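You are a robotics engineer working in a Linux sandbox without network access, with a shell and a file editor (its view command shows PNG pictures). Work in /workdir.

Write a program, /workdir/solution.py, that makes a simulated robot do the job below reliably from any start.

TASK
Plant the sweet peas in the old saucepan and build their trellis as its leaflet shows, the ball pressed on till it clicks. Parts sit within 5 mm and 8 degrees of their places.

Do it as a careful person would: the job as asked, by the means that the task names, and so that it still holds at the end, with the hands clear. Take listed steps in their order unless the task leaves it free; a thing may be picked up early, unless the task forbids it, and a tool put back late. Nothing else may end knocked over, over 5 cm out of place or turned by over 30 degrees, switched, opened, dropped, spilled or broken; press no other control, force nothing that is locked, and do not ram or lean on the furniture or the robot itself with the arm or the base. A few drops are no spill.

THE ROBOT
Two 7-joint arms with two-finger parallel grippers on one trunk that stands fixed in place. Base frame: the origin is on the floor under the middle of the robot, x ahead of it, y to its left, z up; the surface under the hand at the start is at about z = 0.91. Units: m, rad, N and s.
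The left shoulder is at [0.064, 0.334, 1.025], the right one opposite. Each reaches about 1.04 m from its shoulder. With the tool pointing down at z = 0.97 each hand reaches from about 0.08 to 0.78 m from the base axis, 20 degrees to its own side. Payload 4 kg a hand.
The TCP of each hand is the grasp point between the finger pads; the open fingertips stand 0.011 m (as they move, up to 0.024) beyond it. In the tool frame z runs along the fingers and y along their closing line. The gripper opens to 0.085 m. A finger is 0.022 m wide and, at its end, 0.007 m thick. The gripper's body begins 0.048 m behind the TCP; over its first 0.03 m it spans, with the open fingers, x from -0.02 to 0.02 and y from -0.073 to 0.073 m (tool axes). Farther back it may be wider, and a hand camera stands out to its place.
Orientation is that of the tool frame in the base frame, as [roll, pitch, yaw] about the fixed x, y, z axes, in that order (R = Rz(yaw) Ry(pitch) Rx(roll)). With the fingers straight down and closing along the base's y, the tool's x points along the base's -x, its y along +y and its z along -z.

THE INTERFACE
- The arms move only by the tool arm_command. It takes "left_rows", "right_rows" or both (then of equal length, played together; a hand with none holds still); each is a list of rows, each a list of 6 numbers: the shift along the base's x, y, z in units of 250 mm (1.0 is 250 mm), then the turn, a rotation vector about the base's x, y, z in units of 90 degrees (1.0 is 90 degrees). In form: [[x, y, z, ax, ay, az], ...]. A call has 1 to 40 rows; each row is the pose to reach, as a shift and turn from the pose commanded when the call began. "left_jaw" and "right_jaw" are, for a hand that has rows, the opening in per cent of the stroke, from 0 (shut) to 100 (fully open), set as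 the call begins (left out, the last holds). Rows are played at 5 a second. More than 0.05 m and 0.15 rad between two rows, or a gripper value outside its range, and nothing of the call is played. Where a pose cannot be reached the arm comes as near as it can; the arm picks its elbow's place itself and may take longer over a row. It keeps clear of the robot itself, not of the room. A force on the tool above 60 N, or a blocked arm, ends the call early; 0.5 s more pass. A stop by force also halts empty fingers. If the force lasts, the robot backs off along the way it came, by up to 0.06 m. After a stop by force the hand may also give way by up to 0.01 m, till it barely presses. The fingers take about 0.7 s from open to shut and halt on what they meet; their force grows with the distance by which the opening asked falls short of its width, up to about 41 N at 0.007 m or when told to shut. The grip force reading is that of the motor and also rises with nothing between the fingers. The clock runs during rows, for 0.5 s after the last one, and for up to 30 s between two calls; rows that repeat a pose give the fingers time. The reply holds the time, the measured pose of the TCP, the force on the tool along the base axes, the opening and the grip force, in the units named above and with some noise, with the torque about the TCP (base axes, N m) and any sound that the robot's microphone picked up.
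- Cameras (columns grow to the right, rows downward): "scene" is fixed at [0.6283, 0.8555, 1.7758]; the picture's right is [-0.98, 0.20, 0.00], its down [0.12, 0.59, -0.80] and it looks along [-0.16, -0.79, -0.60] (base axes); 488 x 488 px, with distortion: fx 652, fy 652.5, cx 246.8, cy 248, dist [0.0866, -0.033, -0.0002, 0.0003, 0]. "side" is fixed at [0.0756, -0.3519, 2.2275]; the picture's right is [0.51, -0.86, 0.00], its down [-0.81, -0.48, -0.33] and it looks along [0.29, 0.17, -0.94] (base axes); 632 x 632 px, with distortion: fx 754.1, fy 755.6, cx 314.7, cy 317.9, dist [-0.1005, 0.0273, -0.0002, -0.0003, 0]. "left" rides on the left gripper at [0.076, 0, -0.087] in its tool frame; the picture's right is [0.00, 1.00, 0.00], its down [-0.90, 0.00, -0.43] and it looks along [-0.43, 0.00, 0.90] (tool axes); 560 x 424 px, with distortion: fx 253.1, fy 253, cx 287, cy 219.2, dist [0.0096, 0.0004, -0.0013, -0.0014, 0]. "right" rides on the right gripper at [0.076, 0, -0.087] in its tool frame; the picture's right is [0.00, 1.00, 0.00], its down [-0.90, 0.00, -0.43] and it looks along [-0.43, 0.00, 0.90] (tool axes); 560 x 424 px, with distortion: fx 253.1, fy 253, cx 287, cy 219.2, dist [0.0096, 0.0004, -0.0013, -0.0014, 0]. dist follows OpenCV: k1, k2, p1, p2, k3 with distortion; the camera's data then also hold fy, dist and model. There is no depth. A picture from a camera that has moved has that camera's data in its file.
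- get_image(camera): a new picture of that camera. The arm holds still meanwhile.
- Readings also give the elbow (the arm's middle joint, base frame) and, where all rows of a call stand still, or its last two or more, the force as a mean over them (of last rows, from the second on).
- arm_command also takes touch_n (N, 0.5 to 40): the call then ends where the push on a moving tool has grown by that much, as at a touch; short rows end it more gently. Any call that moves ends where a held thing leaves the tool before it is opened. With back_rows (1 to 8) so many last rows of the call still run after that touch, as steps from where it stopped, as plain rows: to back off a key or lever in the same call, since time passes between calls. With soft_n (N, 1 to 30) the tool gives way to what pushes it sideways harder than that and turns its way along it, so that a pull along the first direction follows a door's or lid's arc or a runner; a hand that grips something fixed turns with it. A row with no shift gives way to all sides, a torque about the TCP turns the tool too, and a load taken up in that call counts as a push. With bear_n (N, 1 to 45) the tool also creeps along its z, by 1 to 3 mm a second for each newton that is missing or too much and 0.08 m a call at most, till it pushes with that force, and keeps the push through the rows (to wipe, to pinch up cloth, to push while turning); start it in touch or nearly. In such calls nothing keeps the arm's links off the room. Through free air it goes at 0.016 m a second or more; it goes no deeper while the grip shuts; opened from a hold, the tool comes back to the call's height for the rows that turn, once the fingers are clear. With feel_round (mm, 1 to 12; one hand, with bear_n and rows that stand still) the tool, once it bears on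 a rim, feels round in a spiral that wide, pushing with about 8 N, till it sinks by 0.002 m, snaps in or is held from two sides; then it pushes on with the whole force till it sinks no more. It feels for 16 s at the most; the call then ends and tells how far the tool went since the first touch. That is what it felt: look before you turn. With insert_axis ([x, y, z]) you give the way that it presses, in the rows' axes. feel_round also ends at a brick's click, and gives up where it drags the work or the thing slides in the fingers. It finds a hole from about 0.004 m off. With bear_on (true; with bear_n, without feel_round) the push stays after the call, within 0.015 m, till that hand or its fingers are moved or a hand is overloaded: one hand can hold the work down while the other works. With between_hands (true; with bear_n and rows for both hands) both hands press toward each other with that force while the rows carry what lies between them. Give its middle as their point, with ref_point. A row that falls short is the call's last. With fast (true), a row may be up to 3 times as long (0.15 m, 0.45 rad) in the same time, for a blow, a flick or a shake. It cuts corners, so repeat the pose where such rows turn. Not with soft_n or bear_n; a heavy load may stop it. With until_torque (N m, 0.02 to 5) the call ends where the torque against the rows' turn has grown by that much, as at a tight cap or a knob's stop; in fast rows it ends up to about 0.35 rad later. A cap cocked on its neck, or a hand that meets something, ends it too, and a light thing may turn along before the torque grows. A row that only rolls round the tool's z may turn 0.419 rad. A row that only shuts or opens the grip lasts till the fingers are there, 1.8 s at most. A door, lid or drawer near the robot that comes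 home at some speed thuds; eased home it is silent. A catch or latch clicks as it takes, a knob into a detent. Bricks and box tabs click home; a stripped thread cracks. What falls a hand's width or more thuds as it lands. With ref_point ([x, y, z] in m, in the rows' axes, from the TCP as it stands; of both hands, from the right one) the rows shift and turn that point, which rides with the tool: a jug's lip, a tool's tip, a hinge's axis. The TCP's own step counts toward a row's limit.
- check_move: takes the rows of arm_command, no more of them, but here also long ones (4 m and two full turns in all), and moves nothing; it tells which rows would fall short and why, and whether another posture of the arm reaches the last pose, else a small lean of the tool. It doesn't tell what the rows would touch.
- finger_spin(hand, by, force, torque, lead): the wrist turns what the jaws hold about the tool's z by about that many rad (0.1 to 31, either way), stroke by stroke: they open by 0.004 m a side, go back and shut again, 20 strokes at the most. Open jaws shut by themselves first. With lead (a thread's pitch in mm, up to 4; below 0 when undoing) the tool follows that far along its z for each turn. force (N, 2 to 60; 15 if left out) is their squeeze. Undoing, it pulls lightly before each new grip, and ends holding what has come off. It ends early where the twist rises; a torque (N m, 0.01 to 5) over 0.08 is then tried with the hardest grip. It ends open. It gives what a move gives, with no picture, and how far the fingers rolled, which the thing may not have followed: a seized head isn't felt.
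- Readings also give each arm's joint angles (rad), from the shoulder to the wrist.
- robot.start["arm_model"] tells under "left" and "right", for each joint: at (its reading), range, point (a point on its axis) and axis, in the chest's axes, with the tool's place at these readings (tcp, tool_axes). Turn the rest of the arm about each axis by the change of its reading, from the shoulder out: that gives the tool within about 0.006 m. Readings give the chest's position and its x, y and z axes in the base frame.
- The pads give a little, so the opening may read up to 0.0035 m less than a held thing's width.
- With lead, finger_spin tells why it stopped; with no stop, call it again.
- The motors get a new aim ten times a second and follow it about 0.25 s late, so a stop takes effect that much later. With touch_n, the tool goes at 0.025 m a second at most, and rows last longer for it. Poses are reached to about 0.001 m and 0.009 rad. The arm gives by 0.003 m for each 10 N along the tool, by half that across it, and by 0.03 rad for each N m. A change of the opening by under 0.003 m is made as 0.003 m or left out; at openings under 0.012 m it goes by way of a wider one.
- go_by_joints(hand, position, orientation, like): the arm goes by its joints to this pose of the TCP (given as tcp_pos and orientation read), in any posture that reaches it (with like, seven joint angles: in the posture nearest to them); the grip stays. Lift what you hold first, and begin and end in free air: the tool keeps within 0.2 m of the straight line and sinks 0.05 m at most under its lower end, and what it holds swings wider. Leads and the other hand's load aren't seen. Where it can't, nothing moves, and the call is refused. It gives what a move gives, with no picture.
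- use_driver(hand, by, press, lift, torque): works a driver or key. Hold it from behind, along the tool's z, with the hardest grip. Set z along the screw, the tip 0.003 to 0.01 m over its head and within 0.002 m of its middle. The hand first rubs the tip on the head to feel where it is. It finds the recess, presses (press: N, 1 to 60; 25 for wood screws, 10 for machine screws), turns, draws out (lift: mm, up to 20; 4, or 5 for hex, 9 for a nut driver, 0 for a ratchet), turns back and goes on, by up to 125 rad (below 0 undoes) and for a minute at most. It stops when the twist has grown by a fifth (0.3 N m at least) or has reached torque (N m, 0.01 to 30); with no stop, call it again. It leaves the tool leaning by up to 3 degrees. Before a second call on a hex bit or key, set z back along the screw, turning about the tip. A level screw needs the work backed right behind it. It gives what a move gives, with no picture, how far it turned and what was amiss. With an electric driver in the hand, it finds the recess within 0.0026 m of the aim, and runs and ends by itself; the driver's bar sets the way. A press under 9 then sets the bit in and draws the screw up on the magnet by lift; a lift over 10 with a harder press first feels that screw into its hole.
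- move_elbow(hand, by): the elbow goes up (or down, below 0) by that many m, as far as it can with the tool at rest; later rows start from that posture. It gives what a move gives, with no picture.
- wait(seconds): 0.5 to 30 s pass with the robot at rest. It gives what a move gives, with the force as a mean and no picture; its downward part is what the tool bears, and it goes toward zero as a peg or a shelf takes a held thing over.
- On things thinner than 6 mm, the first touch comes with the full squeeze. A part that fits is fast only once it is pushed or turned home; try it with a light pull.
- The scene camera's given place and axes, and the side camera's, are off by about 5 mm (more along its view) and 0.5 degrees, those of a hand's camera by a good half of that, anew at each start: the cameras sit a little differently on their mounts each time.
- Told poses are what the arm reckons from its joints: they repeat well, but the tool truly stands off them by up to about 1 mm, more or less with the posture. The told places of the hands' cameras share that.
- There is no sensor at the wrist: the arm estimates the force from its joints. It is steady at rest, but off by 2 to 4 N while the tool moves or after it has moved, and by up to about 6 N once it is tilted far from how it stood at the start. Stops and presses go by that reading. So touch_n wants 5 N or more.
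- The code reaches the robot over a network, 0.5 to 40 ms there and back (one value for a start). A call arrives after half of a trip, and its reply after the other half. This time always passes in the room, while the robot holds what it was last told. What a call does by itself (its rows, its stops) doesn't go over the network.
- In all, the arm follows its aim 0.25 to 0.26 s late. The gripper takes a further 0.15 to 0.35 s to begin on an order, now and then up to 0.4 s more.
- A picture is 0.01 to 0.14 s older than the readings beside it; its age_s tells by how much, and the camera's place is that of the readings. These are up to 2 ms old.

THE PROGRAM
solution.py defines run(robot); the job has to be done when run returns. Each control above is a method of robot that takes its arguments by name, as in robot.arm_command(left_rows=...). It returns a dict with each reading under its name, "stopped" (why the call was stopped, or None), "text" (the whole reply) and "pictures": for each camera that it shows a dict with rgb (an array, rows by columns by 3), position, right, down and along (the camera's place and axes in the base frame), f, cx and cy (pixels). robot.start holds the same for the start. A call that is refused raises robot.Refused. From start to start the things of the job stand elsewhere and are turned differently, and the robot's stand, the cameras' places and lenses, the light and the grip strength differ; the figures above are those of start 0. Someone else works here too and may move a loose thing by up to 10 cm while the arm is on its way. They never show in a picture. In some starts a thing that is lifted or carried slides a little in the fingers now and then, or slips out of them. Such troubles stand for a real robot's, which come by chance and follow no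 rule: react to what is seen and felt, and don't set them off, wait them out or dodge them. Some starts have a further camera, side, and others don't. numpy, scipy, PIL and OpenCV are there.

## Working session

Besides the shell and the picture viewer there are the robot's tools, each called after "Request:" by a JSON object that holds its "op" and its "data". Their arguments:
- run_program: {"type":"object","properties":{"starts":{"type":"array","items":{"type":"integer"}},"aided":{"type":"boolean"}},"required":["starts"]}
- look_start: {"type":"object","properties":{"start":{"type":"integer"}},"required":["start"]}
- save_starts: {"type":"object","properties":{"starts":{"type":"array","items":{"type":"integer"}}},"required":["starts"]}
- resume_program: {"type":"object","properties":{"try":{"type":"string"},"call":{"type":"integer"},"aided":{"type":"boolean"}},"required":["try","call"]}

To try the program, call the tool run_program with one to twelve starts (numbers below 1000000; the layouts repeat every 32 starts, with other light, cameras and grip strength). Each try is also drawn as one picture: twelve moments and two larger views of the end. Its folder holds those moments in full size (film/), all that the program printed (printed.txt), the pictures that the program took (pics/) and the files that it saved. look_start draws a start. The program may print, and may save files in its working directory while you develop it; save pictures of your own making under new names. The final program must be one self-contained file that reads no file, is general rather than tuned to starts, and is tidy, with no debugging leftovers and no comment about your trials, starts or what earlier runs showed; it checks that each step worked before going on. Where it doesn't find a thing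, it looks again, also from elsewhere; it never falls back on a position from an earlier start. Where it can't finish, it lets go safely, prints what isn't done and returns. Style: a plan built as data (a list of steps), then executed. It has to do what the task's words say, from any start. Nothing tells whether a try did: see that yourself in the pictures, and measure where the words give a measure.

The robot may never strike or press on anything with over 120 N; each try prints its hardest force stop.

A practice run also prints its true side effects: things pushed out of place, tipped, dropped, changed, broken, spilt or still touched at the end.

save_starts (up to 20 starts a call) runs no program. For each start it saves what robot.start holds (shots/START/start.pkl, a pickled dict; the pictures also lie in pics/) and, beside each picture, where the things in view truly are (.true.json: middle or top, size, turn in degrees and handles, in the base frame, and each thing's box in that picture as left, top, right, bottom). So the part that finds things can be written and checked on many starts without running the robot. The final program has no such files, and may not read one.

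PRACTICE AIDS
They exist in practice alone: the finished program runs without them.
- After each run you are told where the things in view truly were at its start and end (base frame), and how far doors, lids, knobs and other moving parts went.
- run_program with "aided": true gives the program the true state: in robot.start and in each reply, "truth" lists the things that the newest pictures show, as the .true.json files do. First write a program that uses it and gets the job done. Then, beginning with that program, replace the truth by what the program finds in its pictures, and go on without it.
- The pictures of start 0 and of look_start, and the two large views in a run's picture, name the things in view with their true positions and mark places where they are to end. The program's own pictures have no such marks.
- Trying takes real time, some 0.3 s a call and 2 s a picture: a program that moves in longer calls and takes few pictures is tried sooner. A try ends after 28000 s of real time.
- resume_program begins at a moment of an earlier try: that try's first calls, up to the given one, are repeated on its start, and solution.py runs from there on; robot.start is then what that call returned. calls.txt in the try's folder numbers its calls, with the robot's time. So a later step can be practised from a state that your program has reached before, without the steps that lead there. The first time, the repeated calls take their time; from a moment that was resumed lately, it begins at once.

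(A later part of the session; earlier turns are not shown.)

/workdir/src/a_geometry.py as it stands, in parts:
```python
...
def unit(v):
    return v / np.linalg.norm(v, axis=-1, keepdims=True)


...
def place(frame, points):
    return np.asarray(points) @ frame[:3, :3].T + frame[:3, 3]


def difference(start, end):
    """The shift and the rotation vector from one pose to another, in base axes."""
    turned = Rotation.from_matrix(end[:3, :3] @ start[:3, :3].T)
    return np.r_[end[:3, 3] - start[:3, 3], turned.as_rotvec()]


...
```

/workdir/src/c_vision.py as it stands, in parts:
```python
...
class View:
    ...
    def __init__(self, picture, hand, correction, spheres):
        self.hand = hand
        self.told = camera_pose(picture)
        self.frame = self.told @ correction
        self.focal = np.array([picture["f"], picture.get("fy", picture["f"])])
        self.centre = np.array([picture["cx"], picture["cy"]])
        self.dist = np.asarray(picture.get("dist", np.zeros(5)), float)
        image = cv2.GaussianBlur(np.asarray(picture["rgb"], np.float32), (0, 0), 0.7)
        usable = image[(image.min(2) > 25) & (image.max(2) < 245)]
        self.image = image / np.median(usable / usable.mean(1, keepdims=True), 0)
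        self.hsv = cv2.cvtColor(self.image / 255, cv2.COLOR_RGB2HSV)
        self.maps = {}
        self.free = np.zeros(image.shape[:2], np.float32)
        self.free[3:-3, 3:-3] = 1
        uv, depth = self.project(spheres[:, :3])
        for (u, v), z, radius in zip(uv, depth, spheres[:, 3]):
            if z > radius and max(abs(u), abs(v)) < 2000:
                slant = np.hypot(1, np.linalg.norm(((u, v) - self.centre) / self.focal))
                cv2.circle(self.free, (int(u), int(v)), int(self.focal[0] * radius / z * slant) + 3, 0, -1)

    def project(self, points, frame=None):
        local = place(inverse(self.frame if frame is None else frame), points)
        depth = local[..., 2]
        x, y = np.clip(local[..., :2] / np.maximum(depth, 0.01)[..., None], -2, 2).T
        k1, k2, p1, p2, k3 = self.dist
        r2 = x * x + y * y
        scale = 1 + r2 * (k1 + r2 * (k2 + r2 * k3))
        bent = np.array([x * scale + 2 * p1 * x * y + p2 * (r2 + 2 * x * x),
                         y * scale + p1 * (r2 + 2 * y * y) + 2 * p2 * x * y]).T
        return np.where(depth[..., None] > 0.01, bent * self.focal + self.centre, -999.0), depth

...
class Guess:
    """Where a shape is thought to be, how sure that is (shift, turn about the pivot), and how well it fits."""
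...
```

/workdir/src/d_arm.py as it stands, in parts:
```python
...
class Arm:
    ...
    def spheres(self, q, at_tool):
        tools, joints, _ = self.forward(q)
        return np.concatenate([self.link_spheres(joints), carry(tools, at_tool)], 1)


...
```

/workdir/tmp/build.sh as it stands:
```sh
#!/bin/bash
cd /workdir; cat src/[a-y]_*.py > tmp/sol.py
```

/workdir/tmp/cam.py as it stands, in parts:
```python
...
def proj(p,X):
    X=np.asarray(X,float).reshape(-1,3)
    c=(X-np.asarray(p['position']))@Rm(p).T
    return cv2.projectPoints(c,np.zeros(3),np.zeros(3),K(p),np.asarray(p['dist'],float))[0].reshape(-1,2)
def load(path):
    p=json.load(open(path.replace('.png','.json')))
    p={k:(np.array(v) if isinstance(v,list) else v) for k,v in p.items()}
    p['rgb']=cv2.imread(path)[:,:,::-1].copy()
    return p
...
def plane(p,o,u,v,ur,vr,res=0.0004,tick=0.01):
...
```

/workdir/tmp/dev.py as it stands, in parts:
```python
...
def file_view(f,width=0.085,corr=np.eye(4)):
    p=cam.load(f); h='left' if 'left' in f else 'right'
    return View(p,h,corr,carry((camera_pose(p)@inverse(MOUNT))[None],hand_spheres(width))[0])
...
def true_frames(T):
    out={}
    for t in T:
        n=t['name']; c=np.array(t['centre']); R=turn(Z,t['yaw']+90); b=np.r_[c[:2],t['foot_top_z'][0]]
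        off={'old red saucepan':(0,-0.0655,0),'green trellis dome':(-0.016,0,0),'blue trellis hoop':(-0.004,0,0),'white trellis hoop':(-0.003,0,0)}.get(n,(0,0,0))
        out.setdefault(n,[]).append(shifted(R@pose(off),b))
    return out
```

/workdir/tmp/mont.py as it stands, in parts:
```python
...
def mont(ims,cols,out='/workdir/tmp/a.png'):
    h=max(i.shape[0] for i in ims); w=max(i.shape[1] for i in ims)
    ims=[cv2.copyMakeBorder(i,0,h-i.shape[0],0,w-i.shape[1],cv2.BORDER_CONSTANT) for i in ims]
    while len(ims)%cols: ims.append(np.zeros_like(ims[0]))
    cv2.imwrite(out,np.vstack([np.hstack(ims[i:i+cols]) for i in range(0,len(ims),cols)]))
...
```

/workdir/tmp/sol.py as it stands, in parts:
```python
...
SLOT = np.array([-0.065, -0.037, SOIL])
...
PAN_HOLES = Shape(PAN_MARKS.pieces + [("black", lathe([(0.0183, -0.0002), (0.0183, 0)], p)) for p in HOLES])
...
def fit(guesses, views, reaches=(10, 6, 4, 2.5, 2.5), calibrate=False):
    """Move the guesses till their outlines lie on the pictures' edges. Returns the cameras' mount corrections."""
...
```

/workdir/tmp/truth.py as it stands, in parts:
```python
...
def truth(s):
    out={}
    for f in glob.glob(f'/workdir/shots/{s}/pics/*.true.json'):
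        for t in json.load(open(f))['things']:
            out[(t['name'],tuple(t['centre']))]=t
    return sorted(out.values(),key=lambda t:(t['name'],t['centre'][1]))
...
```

```bash
cd /workdir; cat tmp/cam.py tmp/mont.py tmp/truth.py; cat solution.py | head -80; ls runs/003_start0 runs/003_start0/pics | head -60; cat shots/0/pics/000_side.true.json | head -60
```

```text
import numpy as np, cv2, pickle, json
def K(p): return np.array([[p['f'],0,p['cx']],[0,p.get('fy',p['f']),p['cy']],[0,0,1.]])
def Rm(p): return np.array([p['right'],p['down'],p['along']],float)
def rays(p,uv):
    uv=np.asarray(uv,float).reshape(-1,1,2)
    n=cv2.undistortPoints(uv,K(p),np.asarray(p['dist'],float)).reshape(-1,2)
    d=np.c_[n,np.ones(len(n))]@Rm(p)
    return d/np.linalg.norm(d,axis=1)[:,None]
def on_z(p,uv,z):
    d=rays(p,uv); o=np.asarray(p['position'],float)
    return o+d*((z-o[2])/d[:,2])[:,None]
def proj(p,X):
    X=np.asarray(X,float).reshape(-1,3)
    c=(X-np.asarray(p['position']))@Rm(p).T
    return cv2.projectPoints(c,np.zeros(3),np.zeros(3),K(p),np.asarray(p['dist'],float))[0].reshape(-1,2)
def load(path):
    p=json.load(open(path.replace('.png','.json')))
    p={k:(np.array(v) if isinstance(v,list) else v) for k,v in p.items()}
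    p['rgb']=cv2.imread(path)[:,:,::-1].copy()
    return p
def start(s): return pickle.load(open(f'/workdir/shots/{s}/start.pkl','rb'))
def tri(ps,uvs):
    A=np.zeros((3,3)); b=np.zeros(3)
    for p,uv in zip(ps,uvs):
        d=rays(p,[uv])[0]; M=np.eye(3)-np.outer(d,d); A+=M; b+=M@np.asarray(p['position'])
    X=np.linalg.solve(A,b)
    return X,[float(np.round(np.linalg.norm(proj(p,X)[0]-uv),2)) for p,uv in zip(ps,uvs)]
def ortho(p,c,z,half,res=0.0005):
    n=int(2*half/res); g=(np.arange(n)-n/2+0.5)*res
    # image: up = +x, left = +y
    X=np.stack([c[0]-g[:,None]+0*g[None,:],c[1]-g[None,:]+0*g[:,None],np.full((n,n),z)],-1)
    uv=proj(p,X.reshape(-1,3)).reshape(n,n,2).astype(np.float32)
    return cv2.remap(p['rgb'],uv[...,0],uv[...,1],cv2.INTER_CUBIC)
def plane(p,o,u,v,ur,vr,res=0.0004,tick=0.01):
    from mont import g
    a=np.arange(ur[0],ur[1],res)+res/2; b=np.arange(vr[1],vr[0],-res)-res/2
    X=np.asarray(o)+a[None,:,None]*np.asarray(u)+b[:,None,None]*np.asarray(v)
    uv=proj(p,X.reshape(-1,3)).reshape(len(b),len(a),2).astype(np.float32)
    im=g(cv2.remap(p['rgb'],uv[...,0],uv[...,1],cv2.INTER_CUBIC))[:,:,::-1].copy()
    for k in range(int(np.ceil(ur[0]/tick)),int(ur[1]/tick)+1):
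        x=int((k*tick-ur[0])/res); cv2.line(im,(x,0),(x,6),(0,0,255),1)
        if k%2==0: cv2.putText(im,f'{k*tick*1000:.0f}',(x-10,18),0,0.4,(0,0,255),1)
    for k in range(int(np.ceil(vr[0]/tick)),int(vr[1]/tick)+1):
        y=int((vr[1]-k*tick)/res); cv2.line(im,(0,y),(6,y),(0,0,255),1)
        if k%2==0: cv2.putText(im,f'{k*tick*1000:.0f}',(8,y+4),0,0.4,(0,0,255),1)
    return im
import cv2,glob,numpy as np,sys
def g(im,gm=0.6): return (255*(im/255.)**gm).astype(np.uint8)
def mont(ims,cols,out='/workdir/tmp/a.png'):
    h=max(i.shape[0] for i in ims); w=max(i.shape[1] for i in ims)
    ims=[cv2.copyMakeBorder(i,0,h-i.shape[0],0,w-i.shape[1],cv2.BORDER_CONSTANT) for i in ims]
    while len(ims)%cols: ims.append(np.zeros_like(ims[0]))
    cv2.imwrite(out,np.vstack([np.hstack(ims[i:i+cols]) for i in range(0,len(ims),cols)]))
if __name__=='__main__':
    run=sys.argv[1]; cols=int(sys.argv[2]); sc=float(sys.argv[3])
    ims=[]
    for n in sys.argv[4:]:
        for f in sorted(glob.glob(f'/workdir/runs/{run}*/pics/{n}*.png')):
            im=g(cv2.imread(f))
            if 'left' in f or 'right' in f: im=cv2.rotate(im,cv2.ROTATE_180)
            im=cv2.resize(im,None,fx=sc,fy=sc,interpolation=cv2.INTER_CUBIC if sc>1 else cv2.INTER_AREA)
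            cv2.putText(im,f.split('/')[-1][:-4],(5,18),0,0.6,(0,255,255),2)
            ims.append(im)
    mont(ims,cols)
import json,glob,os
def truth(s):
    out={}
    for f in glob.glob(f'/workdir/shots/{s}/pics/*.true.json'):
        for t in json.load(open(f))['things']:
            out[(t['name'],tuple(t['centre']))]=t
    return sorted(out.values(),key=lambda t:(t['name'],t['centre'][1]))
if __name__=='__main__':
    import collections
    by=collections.defaultdict(list)
    for s in sorted(int(x) for x in os.listdir('/workdir/shots')):
        for t in truth(s): by[t['name']].append((s,t))
    for n,l in by.items():
        print(n,l[0][1]['size'],l[0][1]['foot_top_z'], set(tuple(t['size']) for s,t in l), set(tuple(t['foot_top_z']) for s,t in l))
        print('  ',' | '.join(f"{s}:{t['centre'][0]:.3f},{t['centre'][1]:.3f},{t['yaw']:.0f}" for s,t in l))
import numpy as np, cv2
from scipy.spatial.transform import Rotation as Rot
DOWN=np.array([[-1.,0,0],[0,1,0],[0,0,-1]])
def Rz(a): return Rot.from_euler('z',a,degrees=True).as_matrix()
def Ry(a): return Rot.from_euler('y',a,degrees=True).as_matrix()
def Rx(a): return Rot.from_euler('x',a,degrees=True).as_matrix()
class Bot:
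    def __init__(s,robot):
        s.r=robot; s.last=robot.start
    def pose(s,h):
        return np.array(s.last[h+'_tcp_pos']),Rot.from_euler('xyz',s.last[h+'_orientation']).as_matrix()
    def rows(s,h,p,R,step=0.04,rstep=0.13):
        p0,R0=s.pose(h)
        if R is None: R=R0
        d=np.asarray(p)-p0; rv=Rot.from_matrix(R@R0.T).as_rotvec()
        n=int(max(1,np.ceil(np.linalg.norm(d)/step),np.ceil(np.linalg.norm(rv)/rstep)))
        return [list(np.r_[d*(i+1)/n/0.25,rv*(i+1)/n/(np.pi/2)]) for i in range(n)]
    def move(s,h,p,R=None,step=0.04,rstep=0.13,jaw=None,**kw):
        rows=s.rows(h,p,R,step,rstep)
        a={h+'_rows':rows}
        if jaw is not None: a[h+'_jaw']=jaw
        s.last=s.r.arm_command(**a,**kw)
        q,Q=s.pose(h)
        print(h,'move',np.round(p,4),'err',np.round((q-p)*1000,1),'stopped',s.last['stopped'],'F',s.last[h+'_wrist_force'],'w',s.last[h+'_width'],'t',s.last['t'],list(s.last['pictures']) if 'pictures' in s.last else None)
        return s.last
    def pic(s,c):
        r=s.r.get_image(camera=c)
        return r['pictures'][c]
    def cam_at(s,h,c,R):
        return s.move(h,np.asarray(c)-R@np.array([0.076,0,-0.087]),R)
def turns(axis, angles):
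    x, y, z = axis
    k = np.array([[0, -z, y], [z, 0, -x], [-y, x, 0.]])
    a = np.asarray(angles)[..., None, None]
    return np.eye(3) + np.sin(a) * k + (1 - np.cos(a)) * (k @ k)
X,Y,Z=np.eye(3)
def unit(v): return v/np.linalg.norm(v,axis=-1,keepdims=True)
class Arm:
    def __init__(s,start,h):
        m=start['arm_model'][h]; A=np.array(start['chest axes']).T; o=np.array(start['chest position'])
        s.zero=np.array(m['at']); s.lo,s.hi=np.array(m['range']).T
        s.points=np.array(m['point'])@A.T+o; s.axes=unit(np.array(m['axis'])@A.T)
        s.tcp=A@m['tcp']+o; s.R=Rot.from_matrix(A@np.array(m['tool_axes']).T).as_matrix()
        p,R,P,ax=s.fk(np.zeros((1,7)))
        s.signs=np.sign(ax[0].sum(1)); s.R0=R[0]; s.S=np.r_[P[0,0,:2],P[0,1,2]]
        s.L=np.diff([P[0,1,2],P[0,3,2],P[0,5,2],p[0,2]])
    def fk(s,q):
        n=len(q); R=np.tile(np.eye(3),(n,1,1)); t=np.zeros((n,3)); P=np.empty((n,7,3)); A=np.empty((n,7,3))
        for i in range(7):
            P[:,i]=R@s.points[i]+t; A[:,i]=R@s.axes[i]
            R=R@turns(s.axes[i],q[:,i]-s.zero[i]); t=P[:,i]-R@s.points[i]
        return R@s.tcp+t,R@s.R,P,A
    def track(s,q,p,R,it=4):
        for k in range(it+1):
            p0,R0,P,A=s.fk(q); D=R@R0.transpose(0,2,1)
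            e=np.c_[p-p0,0.5*np.c_[D[:,2,1]-D[:,1,2],D[:,0,2]-D[:,2,0],D[:,1,0]-D[:,0,1]]]
            if k==it: break
            J=np.concatenate([np.cross(A,p0[:,None]-P),A],2)
            q=q+(J@np.linalg.solve(J.transpose(0,2,1)@J+1e-5*np.eye(6),e[...,None]))[...,0]
        return q,np.abs(e).max(1)<1e-3
    def postures(s,p,R,swivel=np.radians(np.arange(-90,91,10))):
        a,b,c=s.L; W=p-c*R[:,2]; d=np.linalg.norm(W-s.S)
        if not abs(a-b)<d<a+b: return np.zeros((0,7))
        u=(W-s.S)/d; v=unit(Z-u*u[2]); w=np.cross(u,v); x=(d*d+a*a-b*b)/(2*d)
        E=s.S+x*u+np.sqrt(a*a-x*x)*(np.cos(swivel)[:,None]*v+np.sin(swivel)[:,None]*w)
        e1=(E-s.S)/a; e2=(W-E)/b; out=[]
        for s2 in (1,-1):
            t1=np.arctan2(s2*e1[:,1],s2*e1[:,0]); t2=s2*np.arccos(e1[:,2]); M=turns(Z,t1)@turns(Y,t2)
            f=np.einsum('nji,nj->ni',M,e2); t3=np.arctan2(f[:,1],f[:,0]); t4=np.arccos(f[:,2])
            M=(M@turns(Z,t3)@turns(Y,t4)).transpose(0,2,1)@R@s.R0.T
            for s6 in (1,-1):
                out.append(np.c_[t1,t2,t3,t4,np.arctan2(s6*M[:,1,2],s6*M[:,0,2]),s6*np.arccos(M[:,2,2]),np.arctan2(s6*M[:,2,1],-s6*M[:,2,0])]*s.signs)
        q,ok=s.track(np.vstack(out),p,R)
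        return q[ok&(q>s.lo+0.05).all(1)&(q<s.hi-0.05).all(1)]
class Bot2(Bot):
    def __init__(s,robot):
        super().__init__(robot); s.arm={h:Arm(robot.start,h) for h in ('left','right')}
    def q(s,h): return np.array(s.last[h+'_joint angles'])
    def go(s,h,p,R):
        p=np.array(p,float); Q=s.arm[h].postures(p,R)
runs/003_start0:
calls.txt
film
film.png
pics
printed.txt
solution.py

runs/003_start0/pics:
000_left.json
000_left.png
000_right.json
000_right.png
000_scene.json
000_scene.png
000_side.json
000_side.png
004_right.json
004_right.png
007_right.json
007_right.png
009_right.json
009_right.png
011_right.json
011_right.png
014_right.json
014_right.png
017_right.json
017_right.png
019_right.json
019_right.png
022_right.json
022_right.png
024_right.json
024_right.png
027_right.json
027_right.png
030_right.json
030_right.png
032_right.json
032_right.png
035_right.json
035_right.png
038_right.json
038_right.png
040_right.json
040_right.png
042_right.json
042_right.png
046_left.json
046_left.png
048_left.json
048_left.png
052_left.json
052_left.png
054_left.json
054_left.png
056_left.json
056_left.png
060_left.json
{"time_s": 0.0, "things": [{"name": "old red saucepan", "centre": [0.496, -0.034, 0.962], "size": [0.314, 0.183, 0.105], "yaw": -85.0, "tilt": 0, "foot_top_z": [0.91, 1.015], "box": [219, 236, 368, 350]}, {"name": "white trellis hoop", "centre": [0.315, -0.343, 0.918], "size": [0.137, 0.141, 0.016], "yaw": 177.0, "tilt": 0, "foot_top_z": [0.91, 0.926], "box": [360, 426, 421, 496]}, {"name": "sweet pea seedling", "centre": [0.304, -0.021, 0.951], "size": [0.039, 0.039, 0.082], "yaw": -93.0, "tilt": 0, "foot_top_z": [0.91, 0.992], "box": [208, 350, 233, 379]}, {"name": "blue trellis hoop", "centre": [0.561, 0.131, 0.918], "size": [0.137, 0.144, 0.016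], "yaw": -73.0, "tilt": 0, "foot_top_z": [0.91, 0.926], "box": [218, 187, 265, 252]}, {"name": "sweet pea seedling", "centre": [0.334, -0.111, 0.951], "size": [0.039, 0.039, 0.082], "yaw": -55.0, "tilt": 0, "foot_top_z": [0.91, 0.992], "box": [262, 362, 286, 390]}, {"name": "beaded cane", "centre": [0.477, -0.391, 1.06], "size": [0.022, 0.022, 0.29], "yaw": -77.0, "tilt": 0, "foot_top_z": [0.915, 1.205], "box": [450, 343, 486, 391]}, {"name": "sweet pea label", "centre": [0.487, -0.44, 0.962], "size": [0.016, 0.005, 0.095], "yaw": -78.0, "tilt": 0, "foot_top_z": [0.915, 1.01], "box": [476, 386, 493, 400]}, {"name": "sweet pea seedling", "centre": [0.33, -0.203, 0.951], "size": [0.039, 0.039, 0.082], "yaw": -175.0, "tilt": 0, "foot_top_z": [0.91, 0.992], "box": [306, 390, 331, 419]}, {"name": "beaded cane", "centre": [0.466, -0.342, 1.06], "size": [0.022, 0.022, 0.29], "yaw": -77.0, "tilt": 0, "foot_top_z": [0.915, 1.205], "box": [423, 334, 452, 383]}, {"name": "beaded cane", "centre": [0.455, -0.293, 1.06], "size": [0.022, 0.022, 0.29], "yaw": -77.0, "tilt": 0, "foot_top_z": [0.915, 1.205]}, {"name": "green trellis dome", "centre": [0.34, 0.119, 0.948], "size": [0.129, 0.114, 0.076], "yaw": -83.0, "tilt": 0, "foot_top_z": [0.91, 0.986], "box": [127, 289, 192, 358]}, {"name": "yellow ball finial", "centre": [0.265, -0.224, 0.925], "size": [0.03, 0.03, 0.039], "yaw": -154.0, "tilt": 90, "foot_top_z": [0.91, 0.94], "box": [301, 434, 319, 458]}, {"name": "cane rack", "centre": [0.471, -0.366, 0.93], "size": [0.2, 0.08, 0.04], "yaw": -78.0, "tilt": 0, "foot_top_z": [0.91, 0.95], "box": [417, 362, 501, 427]}]}
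```

View /workdir/start0/pics/000_scene.png

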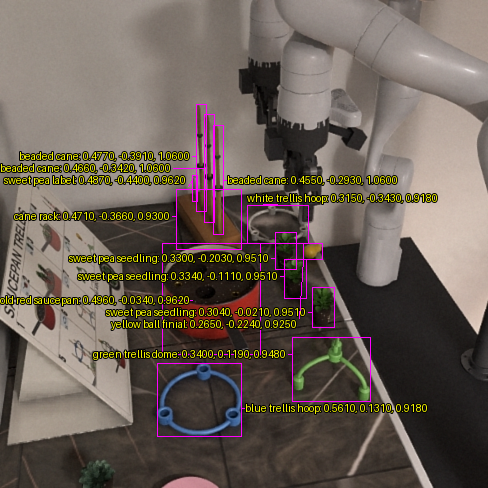

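View /workdir/start0/pics/000_right.png

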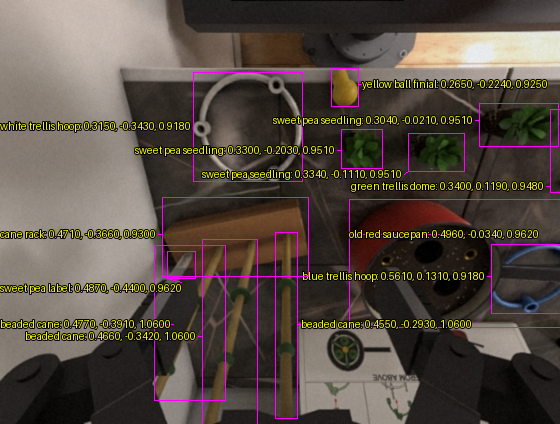

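```bash
cd /workdir; python - <<'E'
import re
s=open('src/c_vision.py').read()
old=s[s.index("        self.free = np.zeros(image.shape[:2], np.float32)"):s.index("    def project(self")]
new='''        self.free = self.uncovered(spheres)

    def rays(self, uv):
        """Directions of these pixels in the base frame."""
        lens = np.array([[self.focal[0], 0, self.centre[0]], [0, self.focal[1], self.centre[1]], [0, 0, 1]])
        flat = cv2.undistortPoints(np.reshape(uv, (-1, 1, 2)).astype(float), lens, self.dist)[:, 0]
        return unit(np.c_[flat, np.ones(len(flat))]) @ self.frame[:3, :3].T

    def uncovered(self, spheres):
        height, width = self.image.shape[:2]
        grid = np.stack(np.meshgrid(np.arange(1.5, width, 4), np.arange(1.5, height, 4)), -1)
        towards = spheres[:, :3] - self.frame[:3, 3]
        distance, radius = np.linalg.norm(towards, axis=1), spheres[:, 3] + 0.001
        apart = distance > radius + 0.005
        limit = np.sqrt(distance[apart] ** 2 - radius[apart] ** 2)
        hidden = (self.rays(grid).astype(np.float32) @ towards[apart].T.astype(np.float32) > limit).any(1)
        free = cv2.resize(np.float32(~hidden).reshape(grid.shape[:2]), (width, height))
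        return cv2.erode(np.float32(free > 0.5), np.ones((7, 7)), borderValue=0)

'''
s=s.replace(old,new)
open('src/c_vision.py','w').write(s)
E
bash tmp/build.sh; cd tmp; python t1.py 0 4
```

```text
0 | red 0.48/q0.92/e2 (0.24) | cane 0.80/q0.21/e30 (0.76) | trel 0.47/q0.43/e4 (0.24) | trel 0.46/q0.95/e2 (0.20) | trel 0.68/q0.77/e1 (0.31) | ball 0.82/q0.87/e17 (0.48) | pea 0.74/q0.96/e3 0.71/q0.95/e3 0.68/q0.94/e3 (0.45) 1.0
1 | red 0.63/q0.95/e4 (0.27) | cane 0.83/q0.24/e17 (0.79) | trel 0.53/q0.65/e6 (0.25) | trel 0.43/q0.98/e3 (0.18) | trel 0.65/q0.93/e5 (0.35) | ball 0.73/q0.85/e20 (0.31) | pea 0.73/q0.93/e5 0.69/q0.98/e3 0.65/q0.98/e6 (0.23) 1.0
2 | red 0.62/q0.98/e3 (0.28) | cane 0.85/q0.36/e10 (0.82) | trel 0.38/q0.71/e2 (0.24) | trel 0.46/q0.99/e4 (0.17) | trel 0.66/q0.88/e2 (0.31) | ball 0.79/q0.94/e16 (0.46) | pea 0.70/q0.98/e2 0.69/q0.95/e3 0.40/q0.53/e235 (0.35) 1.0
3 | red 0.57/q0.90/e1 (0.28) | cane 0.79/q0.20/e36 (0.70) | trel 0.54/q0.62/e2 (0.21) | trel 0.47/q0.97/e2 (0.18) | trel 0.64/q0.79/e2 (0.29) | ball 0.75/q0.52/e21 (0.20) | pea 0.75/q0.98/e1 0.72/q0.99/e1 0.72/q0.94/e1 (0.15) 1.0
```

View /workdir/tmp/a.png

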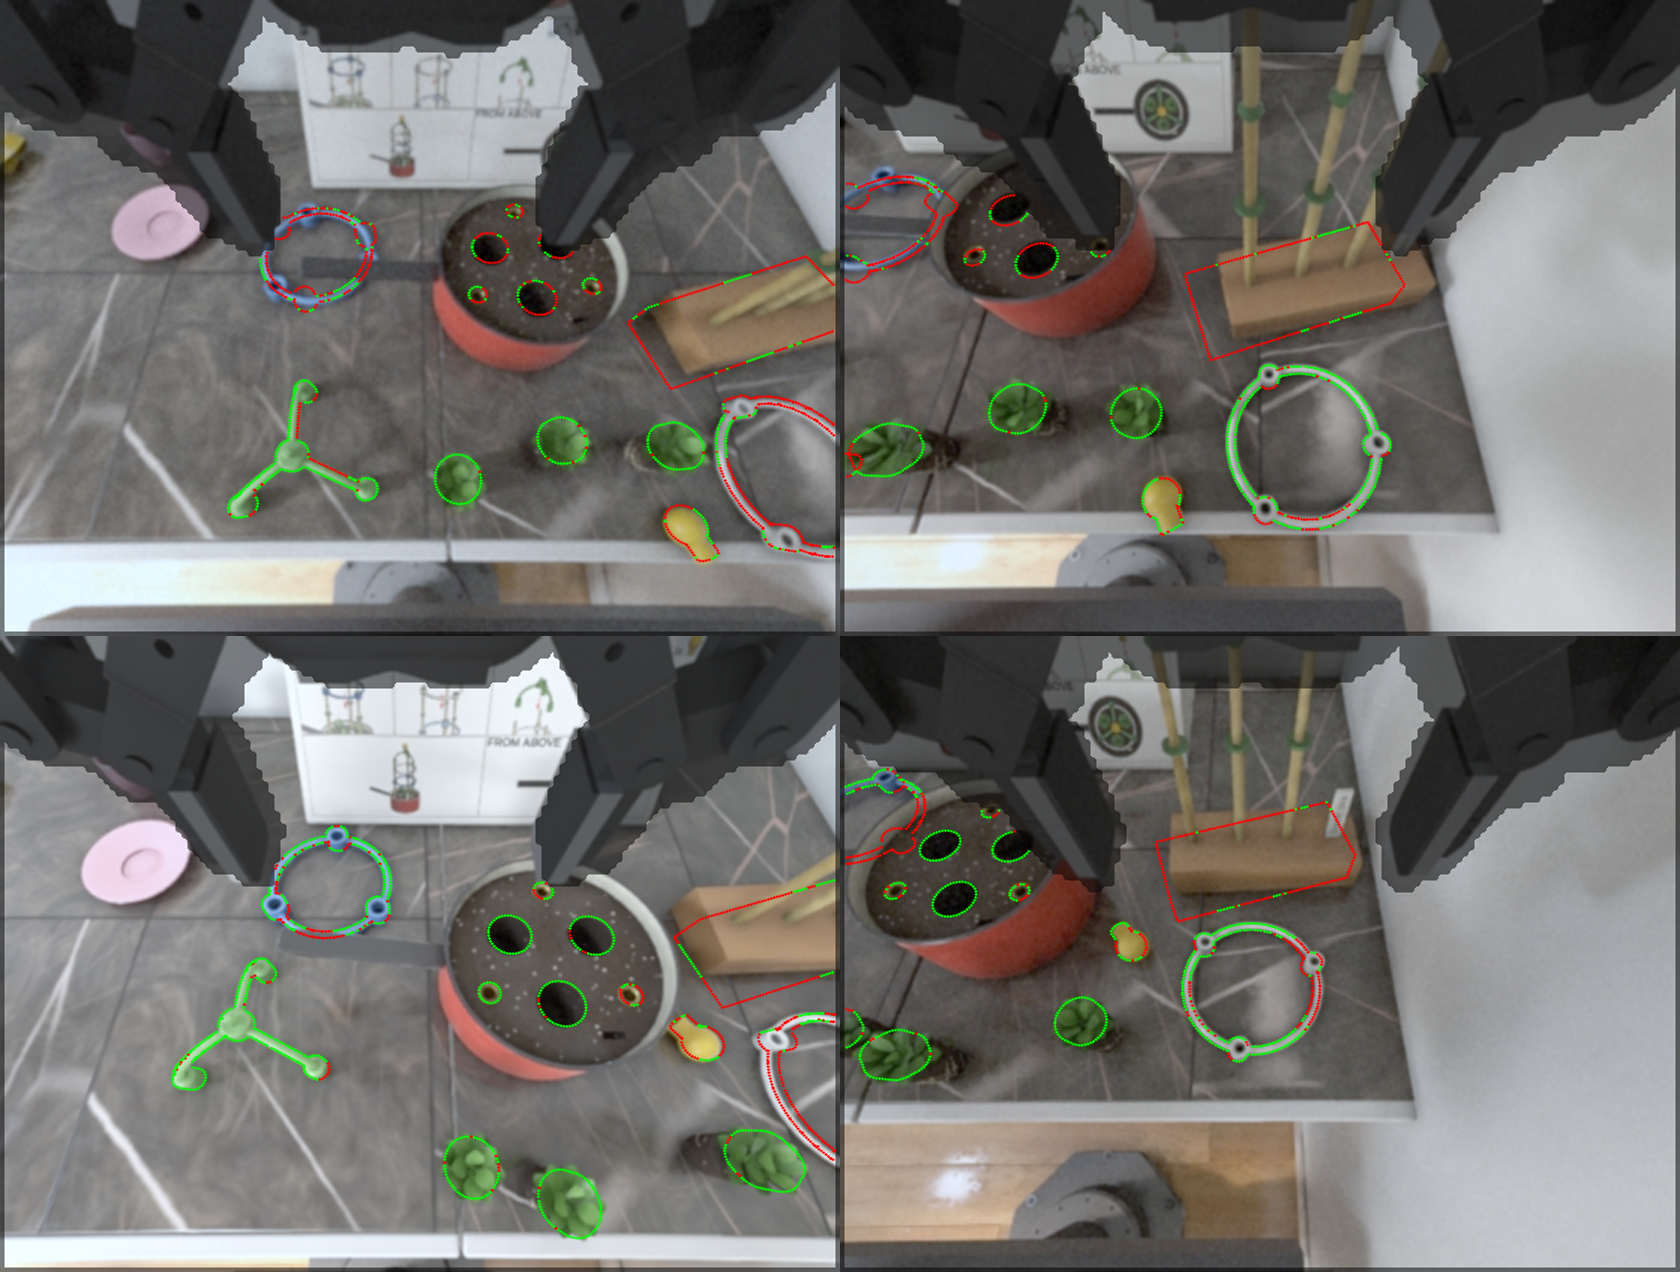

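```bash
cd /workdir/tmp; cat > t2.py <<'E'
from dev import *
import glob
ims=[]
for f in ['../shots/1/pics/000_side.png','../shots/3/pics/000_side.png','../shots/2/pics/000_scene.png','../shots/5/pics/000_scene.png']:
    try: p=cam.load(f)
    except Exception as e: continue
    im=mont.g(p['rgb'])[:,:,::-1].copy()
    for z in np.arange(0.8,2.0,0.1):
        u=cam.proj(p,[[0,0,z]])[0]; 
        if abs(u).max()<2000: cv2.circle(im,tuple(u.astype(int)),2,(0,0,255),-1); cv2.putText(im,f'{z:.1f}',tuple(u.astype(int)),0,0.4,(0,0,255))
    ims.append(im)
for f in ['../runs/004_start8/pics/004_right.png','../runs/003_start0/pics/017_right.png']:
    ims.append(cv2.rotate(mont.g(cv2.imread(f)),cv2.ROTATE_180))
mont.mont(ims,3)
E
python t2.py; ls ../runs/004_start8/pics/*.png
```

```text
../runs/004_start8/pics/000_left.png
../runs/004_start8/pics/000_right.png
../runs/004_start8/pics/000_scene.png
../runs/004_start8/pics/000_side.png
../runs/004_start8/pics/004_right.png
../runs/004_start8/pics/006_right.png
../runs/004_start8/pics/008_right.png
../runs/004_start8/pics/011_right.png
../runs/004_start8/pics/013_right.png
../runs/004_start8/pics/015_right.png
../runs/004_start8/pics/019_right.png
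../runs/004_start8/pics/025_left.png
../runs/004_start8/pics/028_left.png
../runs/004_start8/pics/031_left.png
../runs/004_start8/pics/032_right.png
../runs/004_start8/pics/035_left.png
../runs/004_start8/pics/037_left.png
../runs/004_start8/pics/041_left.png
../runs/004_start8/pics/042_right.png
```

View /workdir/tmp/a.png

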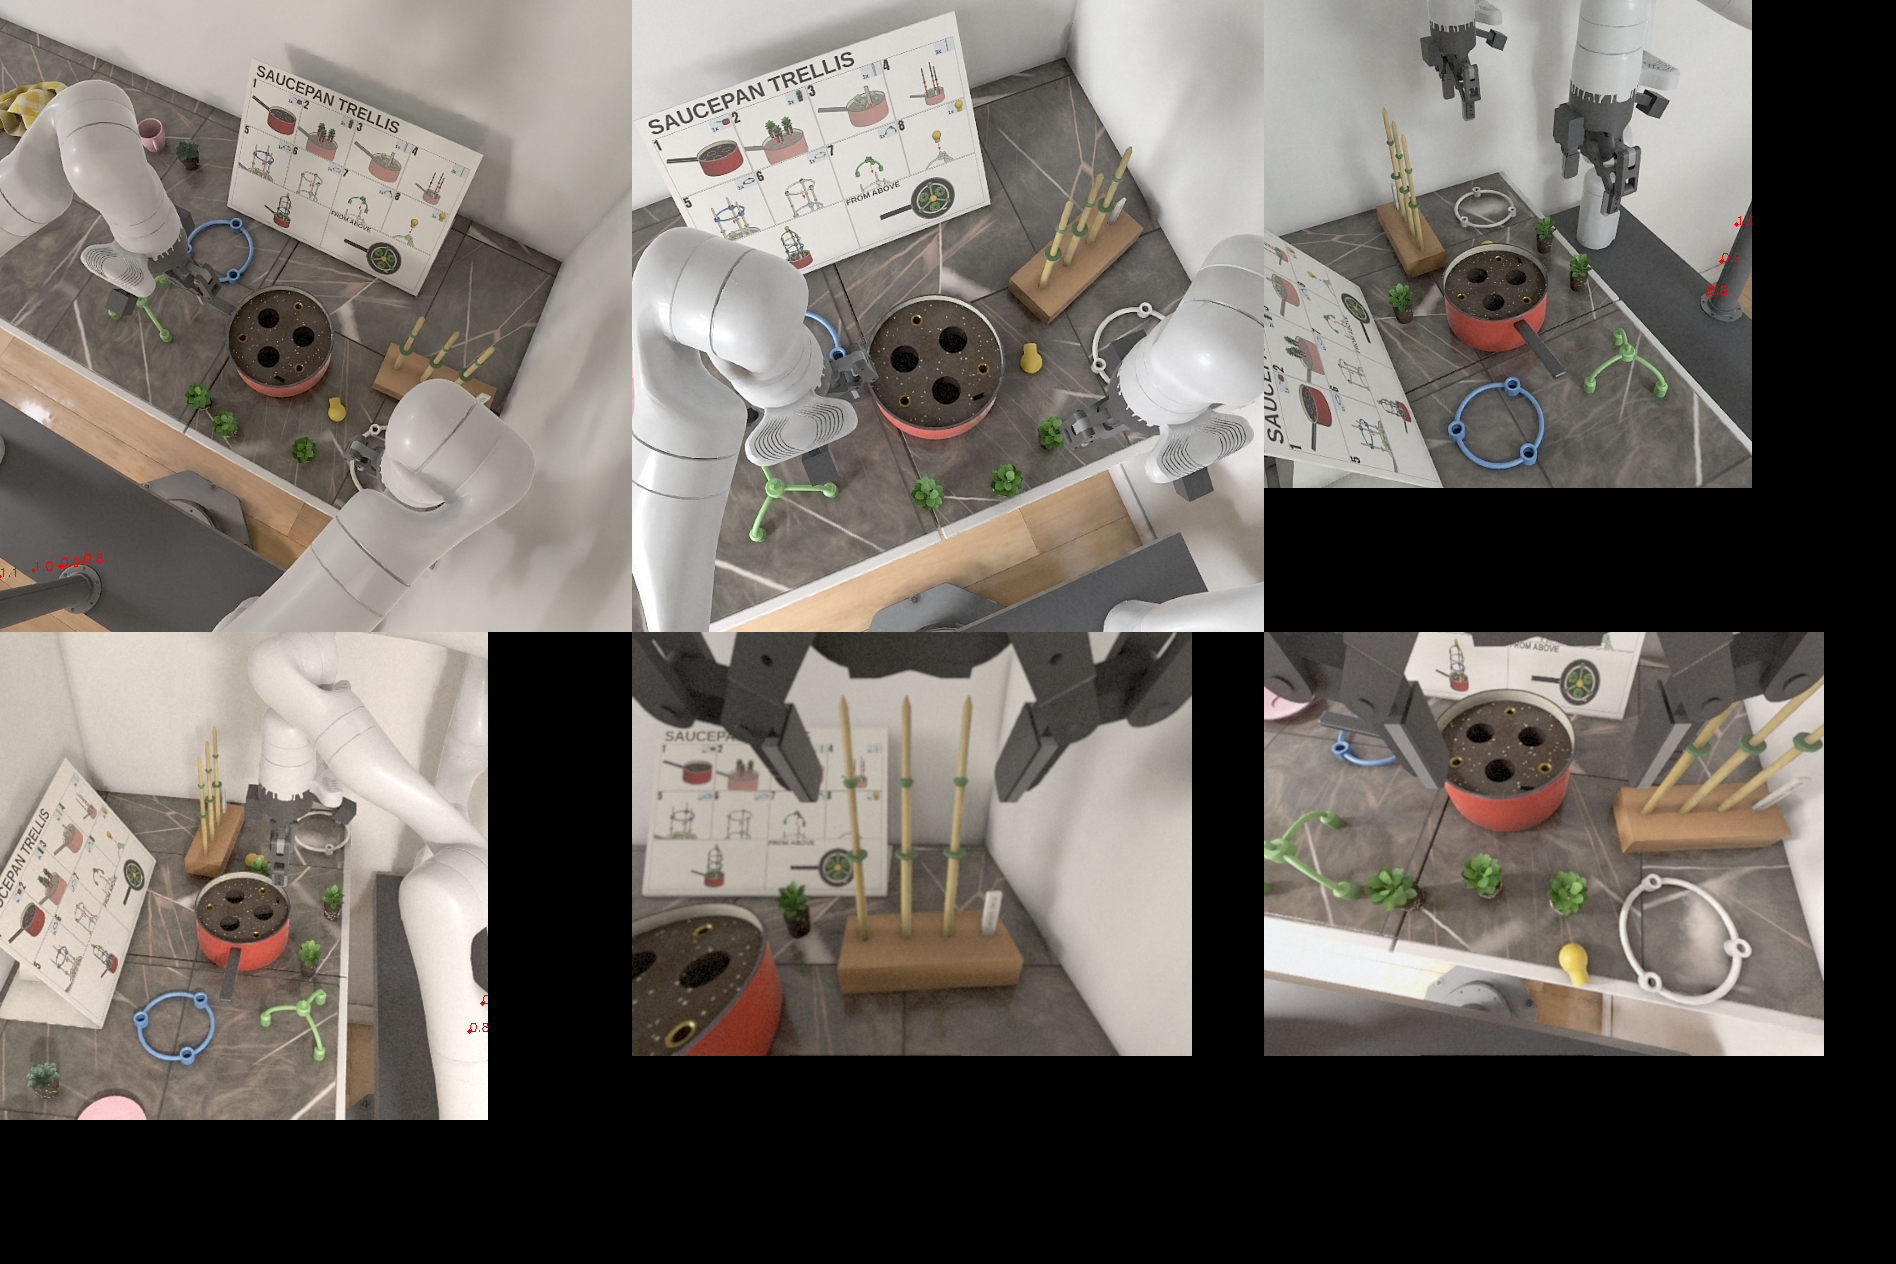

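```bash
cd /workdir/tmp; cat > t2.py <<'E'
from dev import *
T=true_frames(truth(8)); R=T['cane rack'][0]; print(R)
ims=[]
p=cam.load('../runs/004_start8/pics/004_right.png')
for z in (0.0,0.04):
    ims.append(cam.plane(p,R[:3,3]+z*Z,-R[:3,1],R[:3,0],(-0.125,0.125),(-0.07,0.07),res=0.0004))
for n in ('004','006','008'):
    p=cam.load(f'../runs/004_start8/pics/{n}_right.png'); L=T['sweet pea label'][0]
    ims.append(cam.plane(p,L[:3,3],-L[:3,1],Z,(-0.04,0.04),(0.0,0.11),res=0.0003))
P=true_frames(truth(0))['old red saucepan'][0]
for n in ('004','007','009','011'):
    f=f'../runs/003_start0/pics/{n}_right.png'; v=file_view(f); g=Guess(PAN_HOLES,P,(0.01,0.01,0.003,0.002,0.002,0.1)); fit([g],[v]); F=g.frame; print(n,g.quality,difference(P,F))
    p=cam.load(f)
    ims.append(cam.plane(p,place(F,SLOT),-F[:3,1],F[:3,0],(-0.03,0.03),(-0.015,0.02),res=0.0001,tick=0.005))
mont.mont(ims,3)
E
python t2.py
```

```text
[[ 0.9976 -0.0698  0.      0.594 ]
 [ 0.0698  0.9976  0.     -0.33  ]
 [ 0.      0.      1.      0.91  ]
 [ 0.      0.      0.      1.    ]]
004 0.9093200441390749 [ 0.0029 -0.0004  0.0033 -0.0002  0.     -0.0046]
007 0.8153398009552353 [ 0.0031  0.0002  0.0023 -0.0004 -0.0001 -0.0048]
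009 0.8673858200294384 [ 0.0023  0.0016  0.0022 -0.0001  0.     -0.0038]
011 0.8725029859181396 [ 0.0022  0.0014  0.0024 -0.0003 -0.0001 -0.0038]
```

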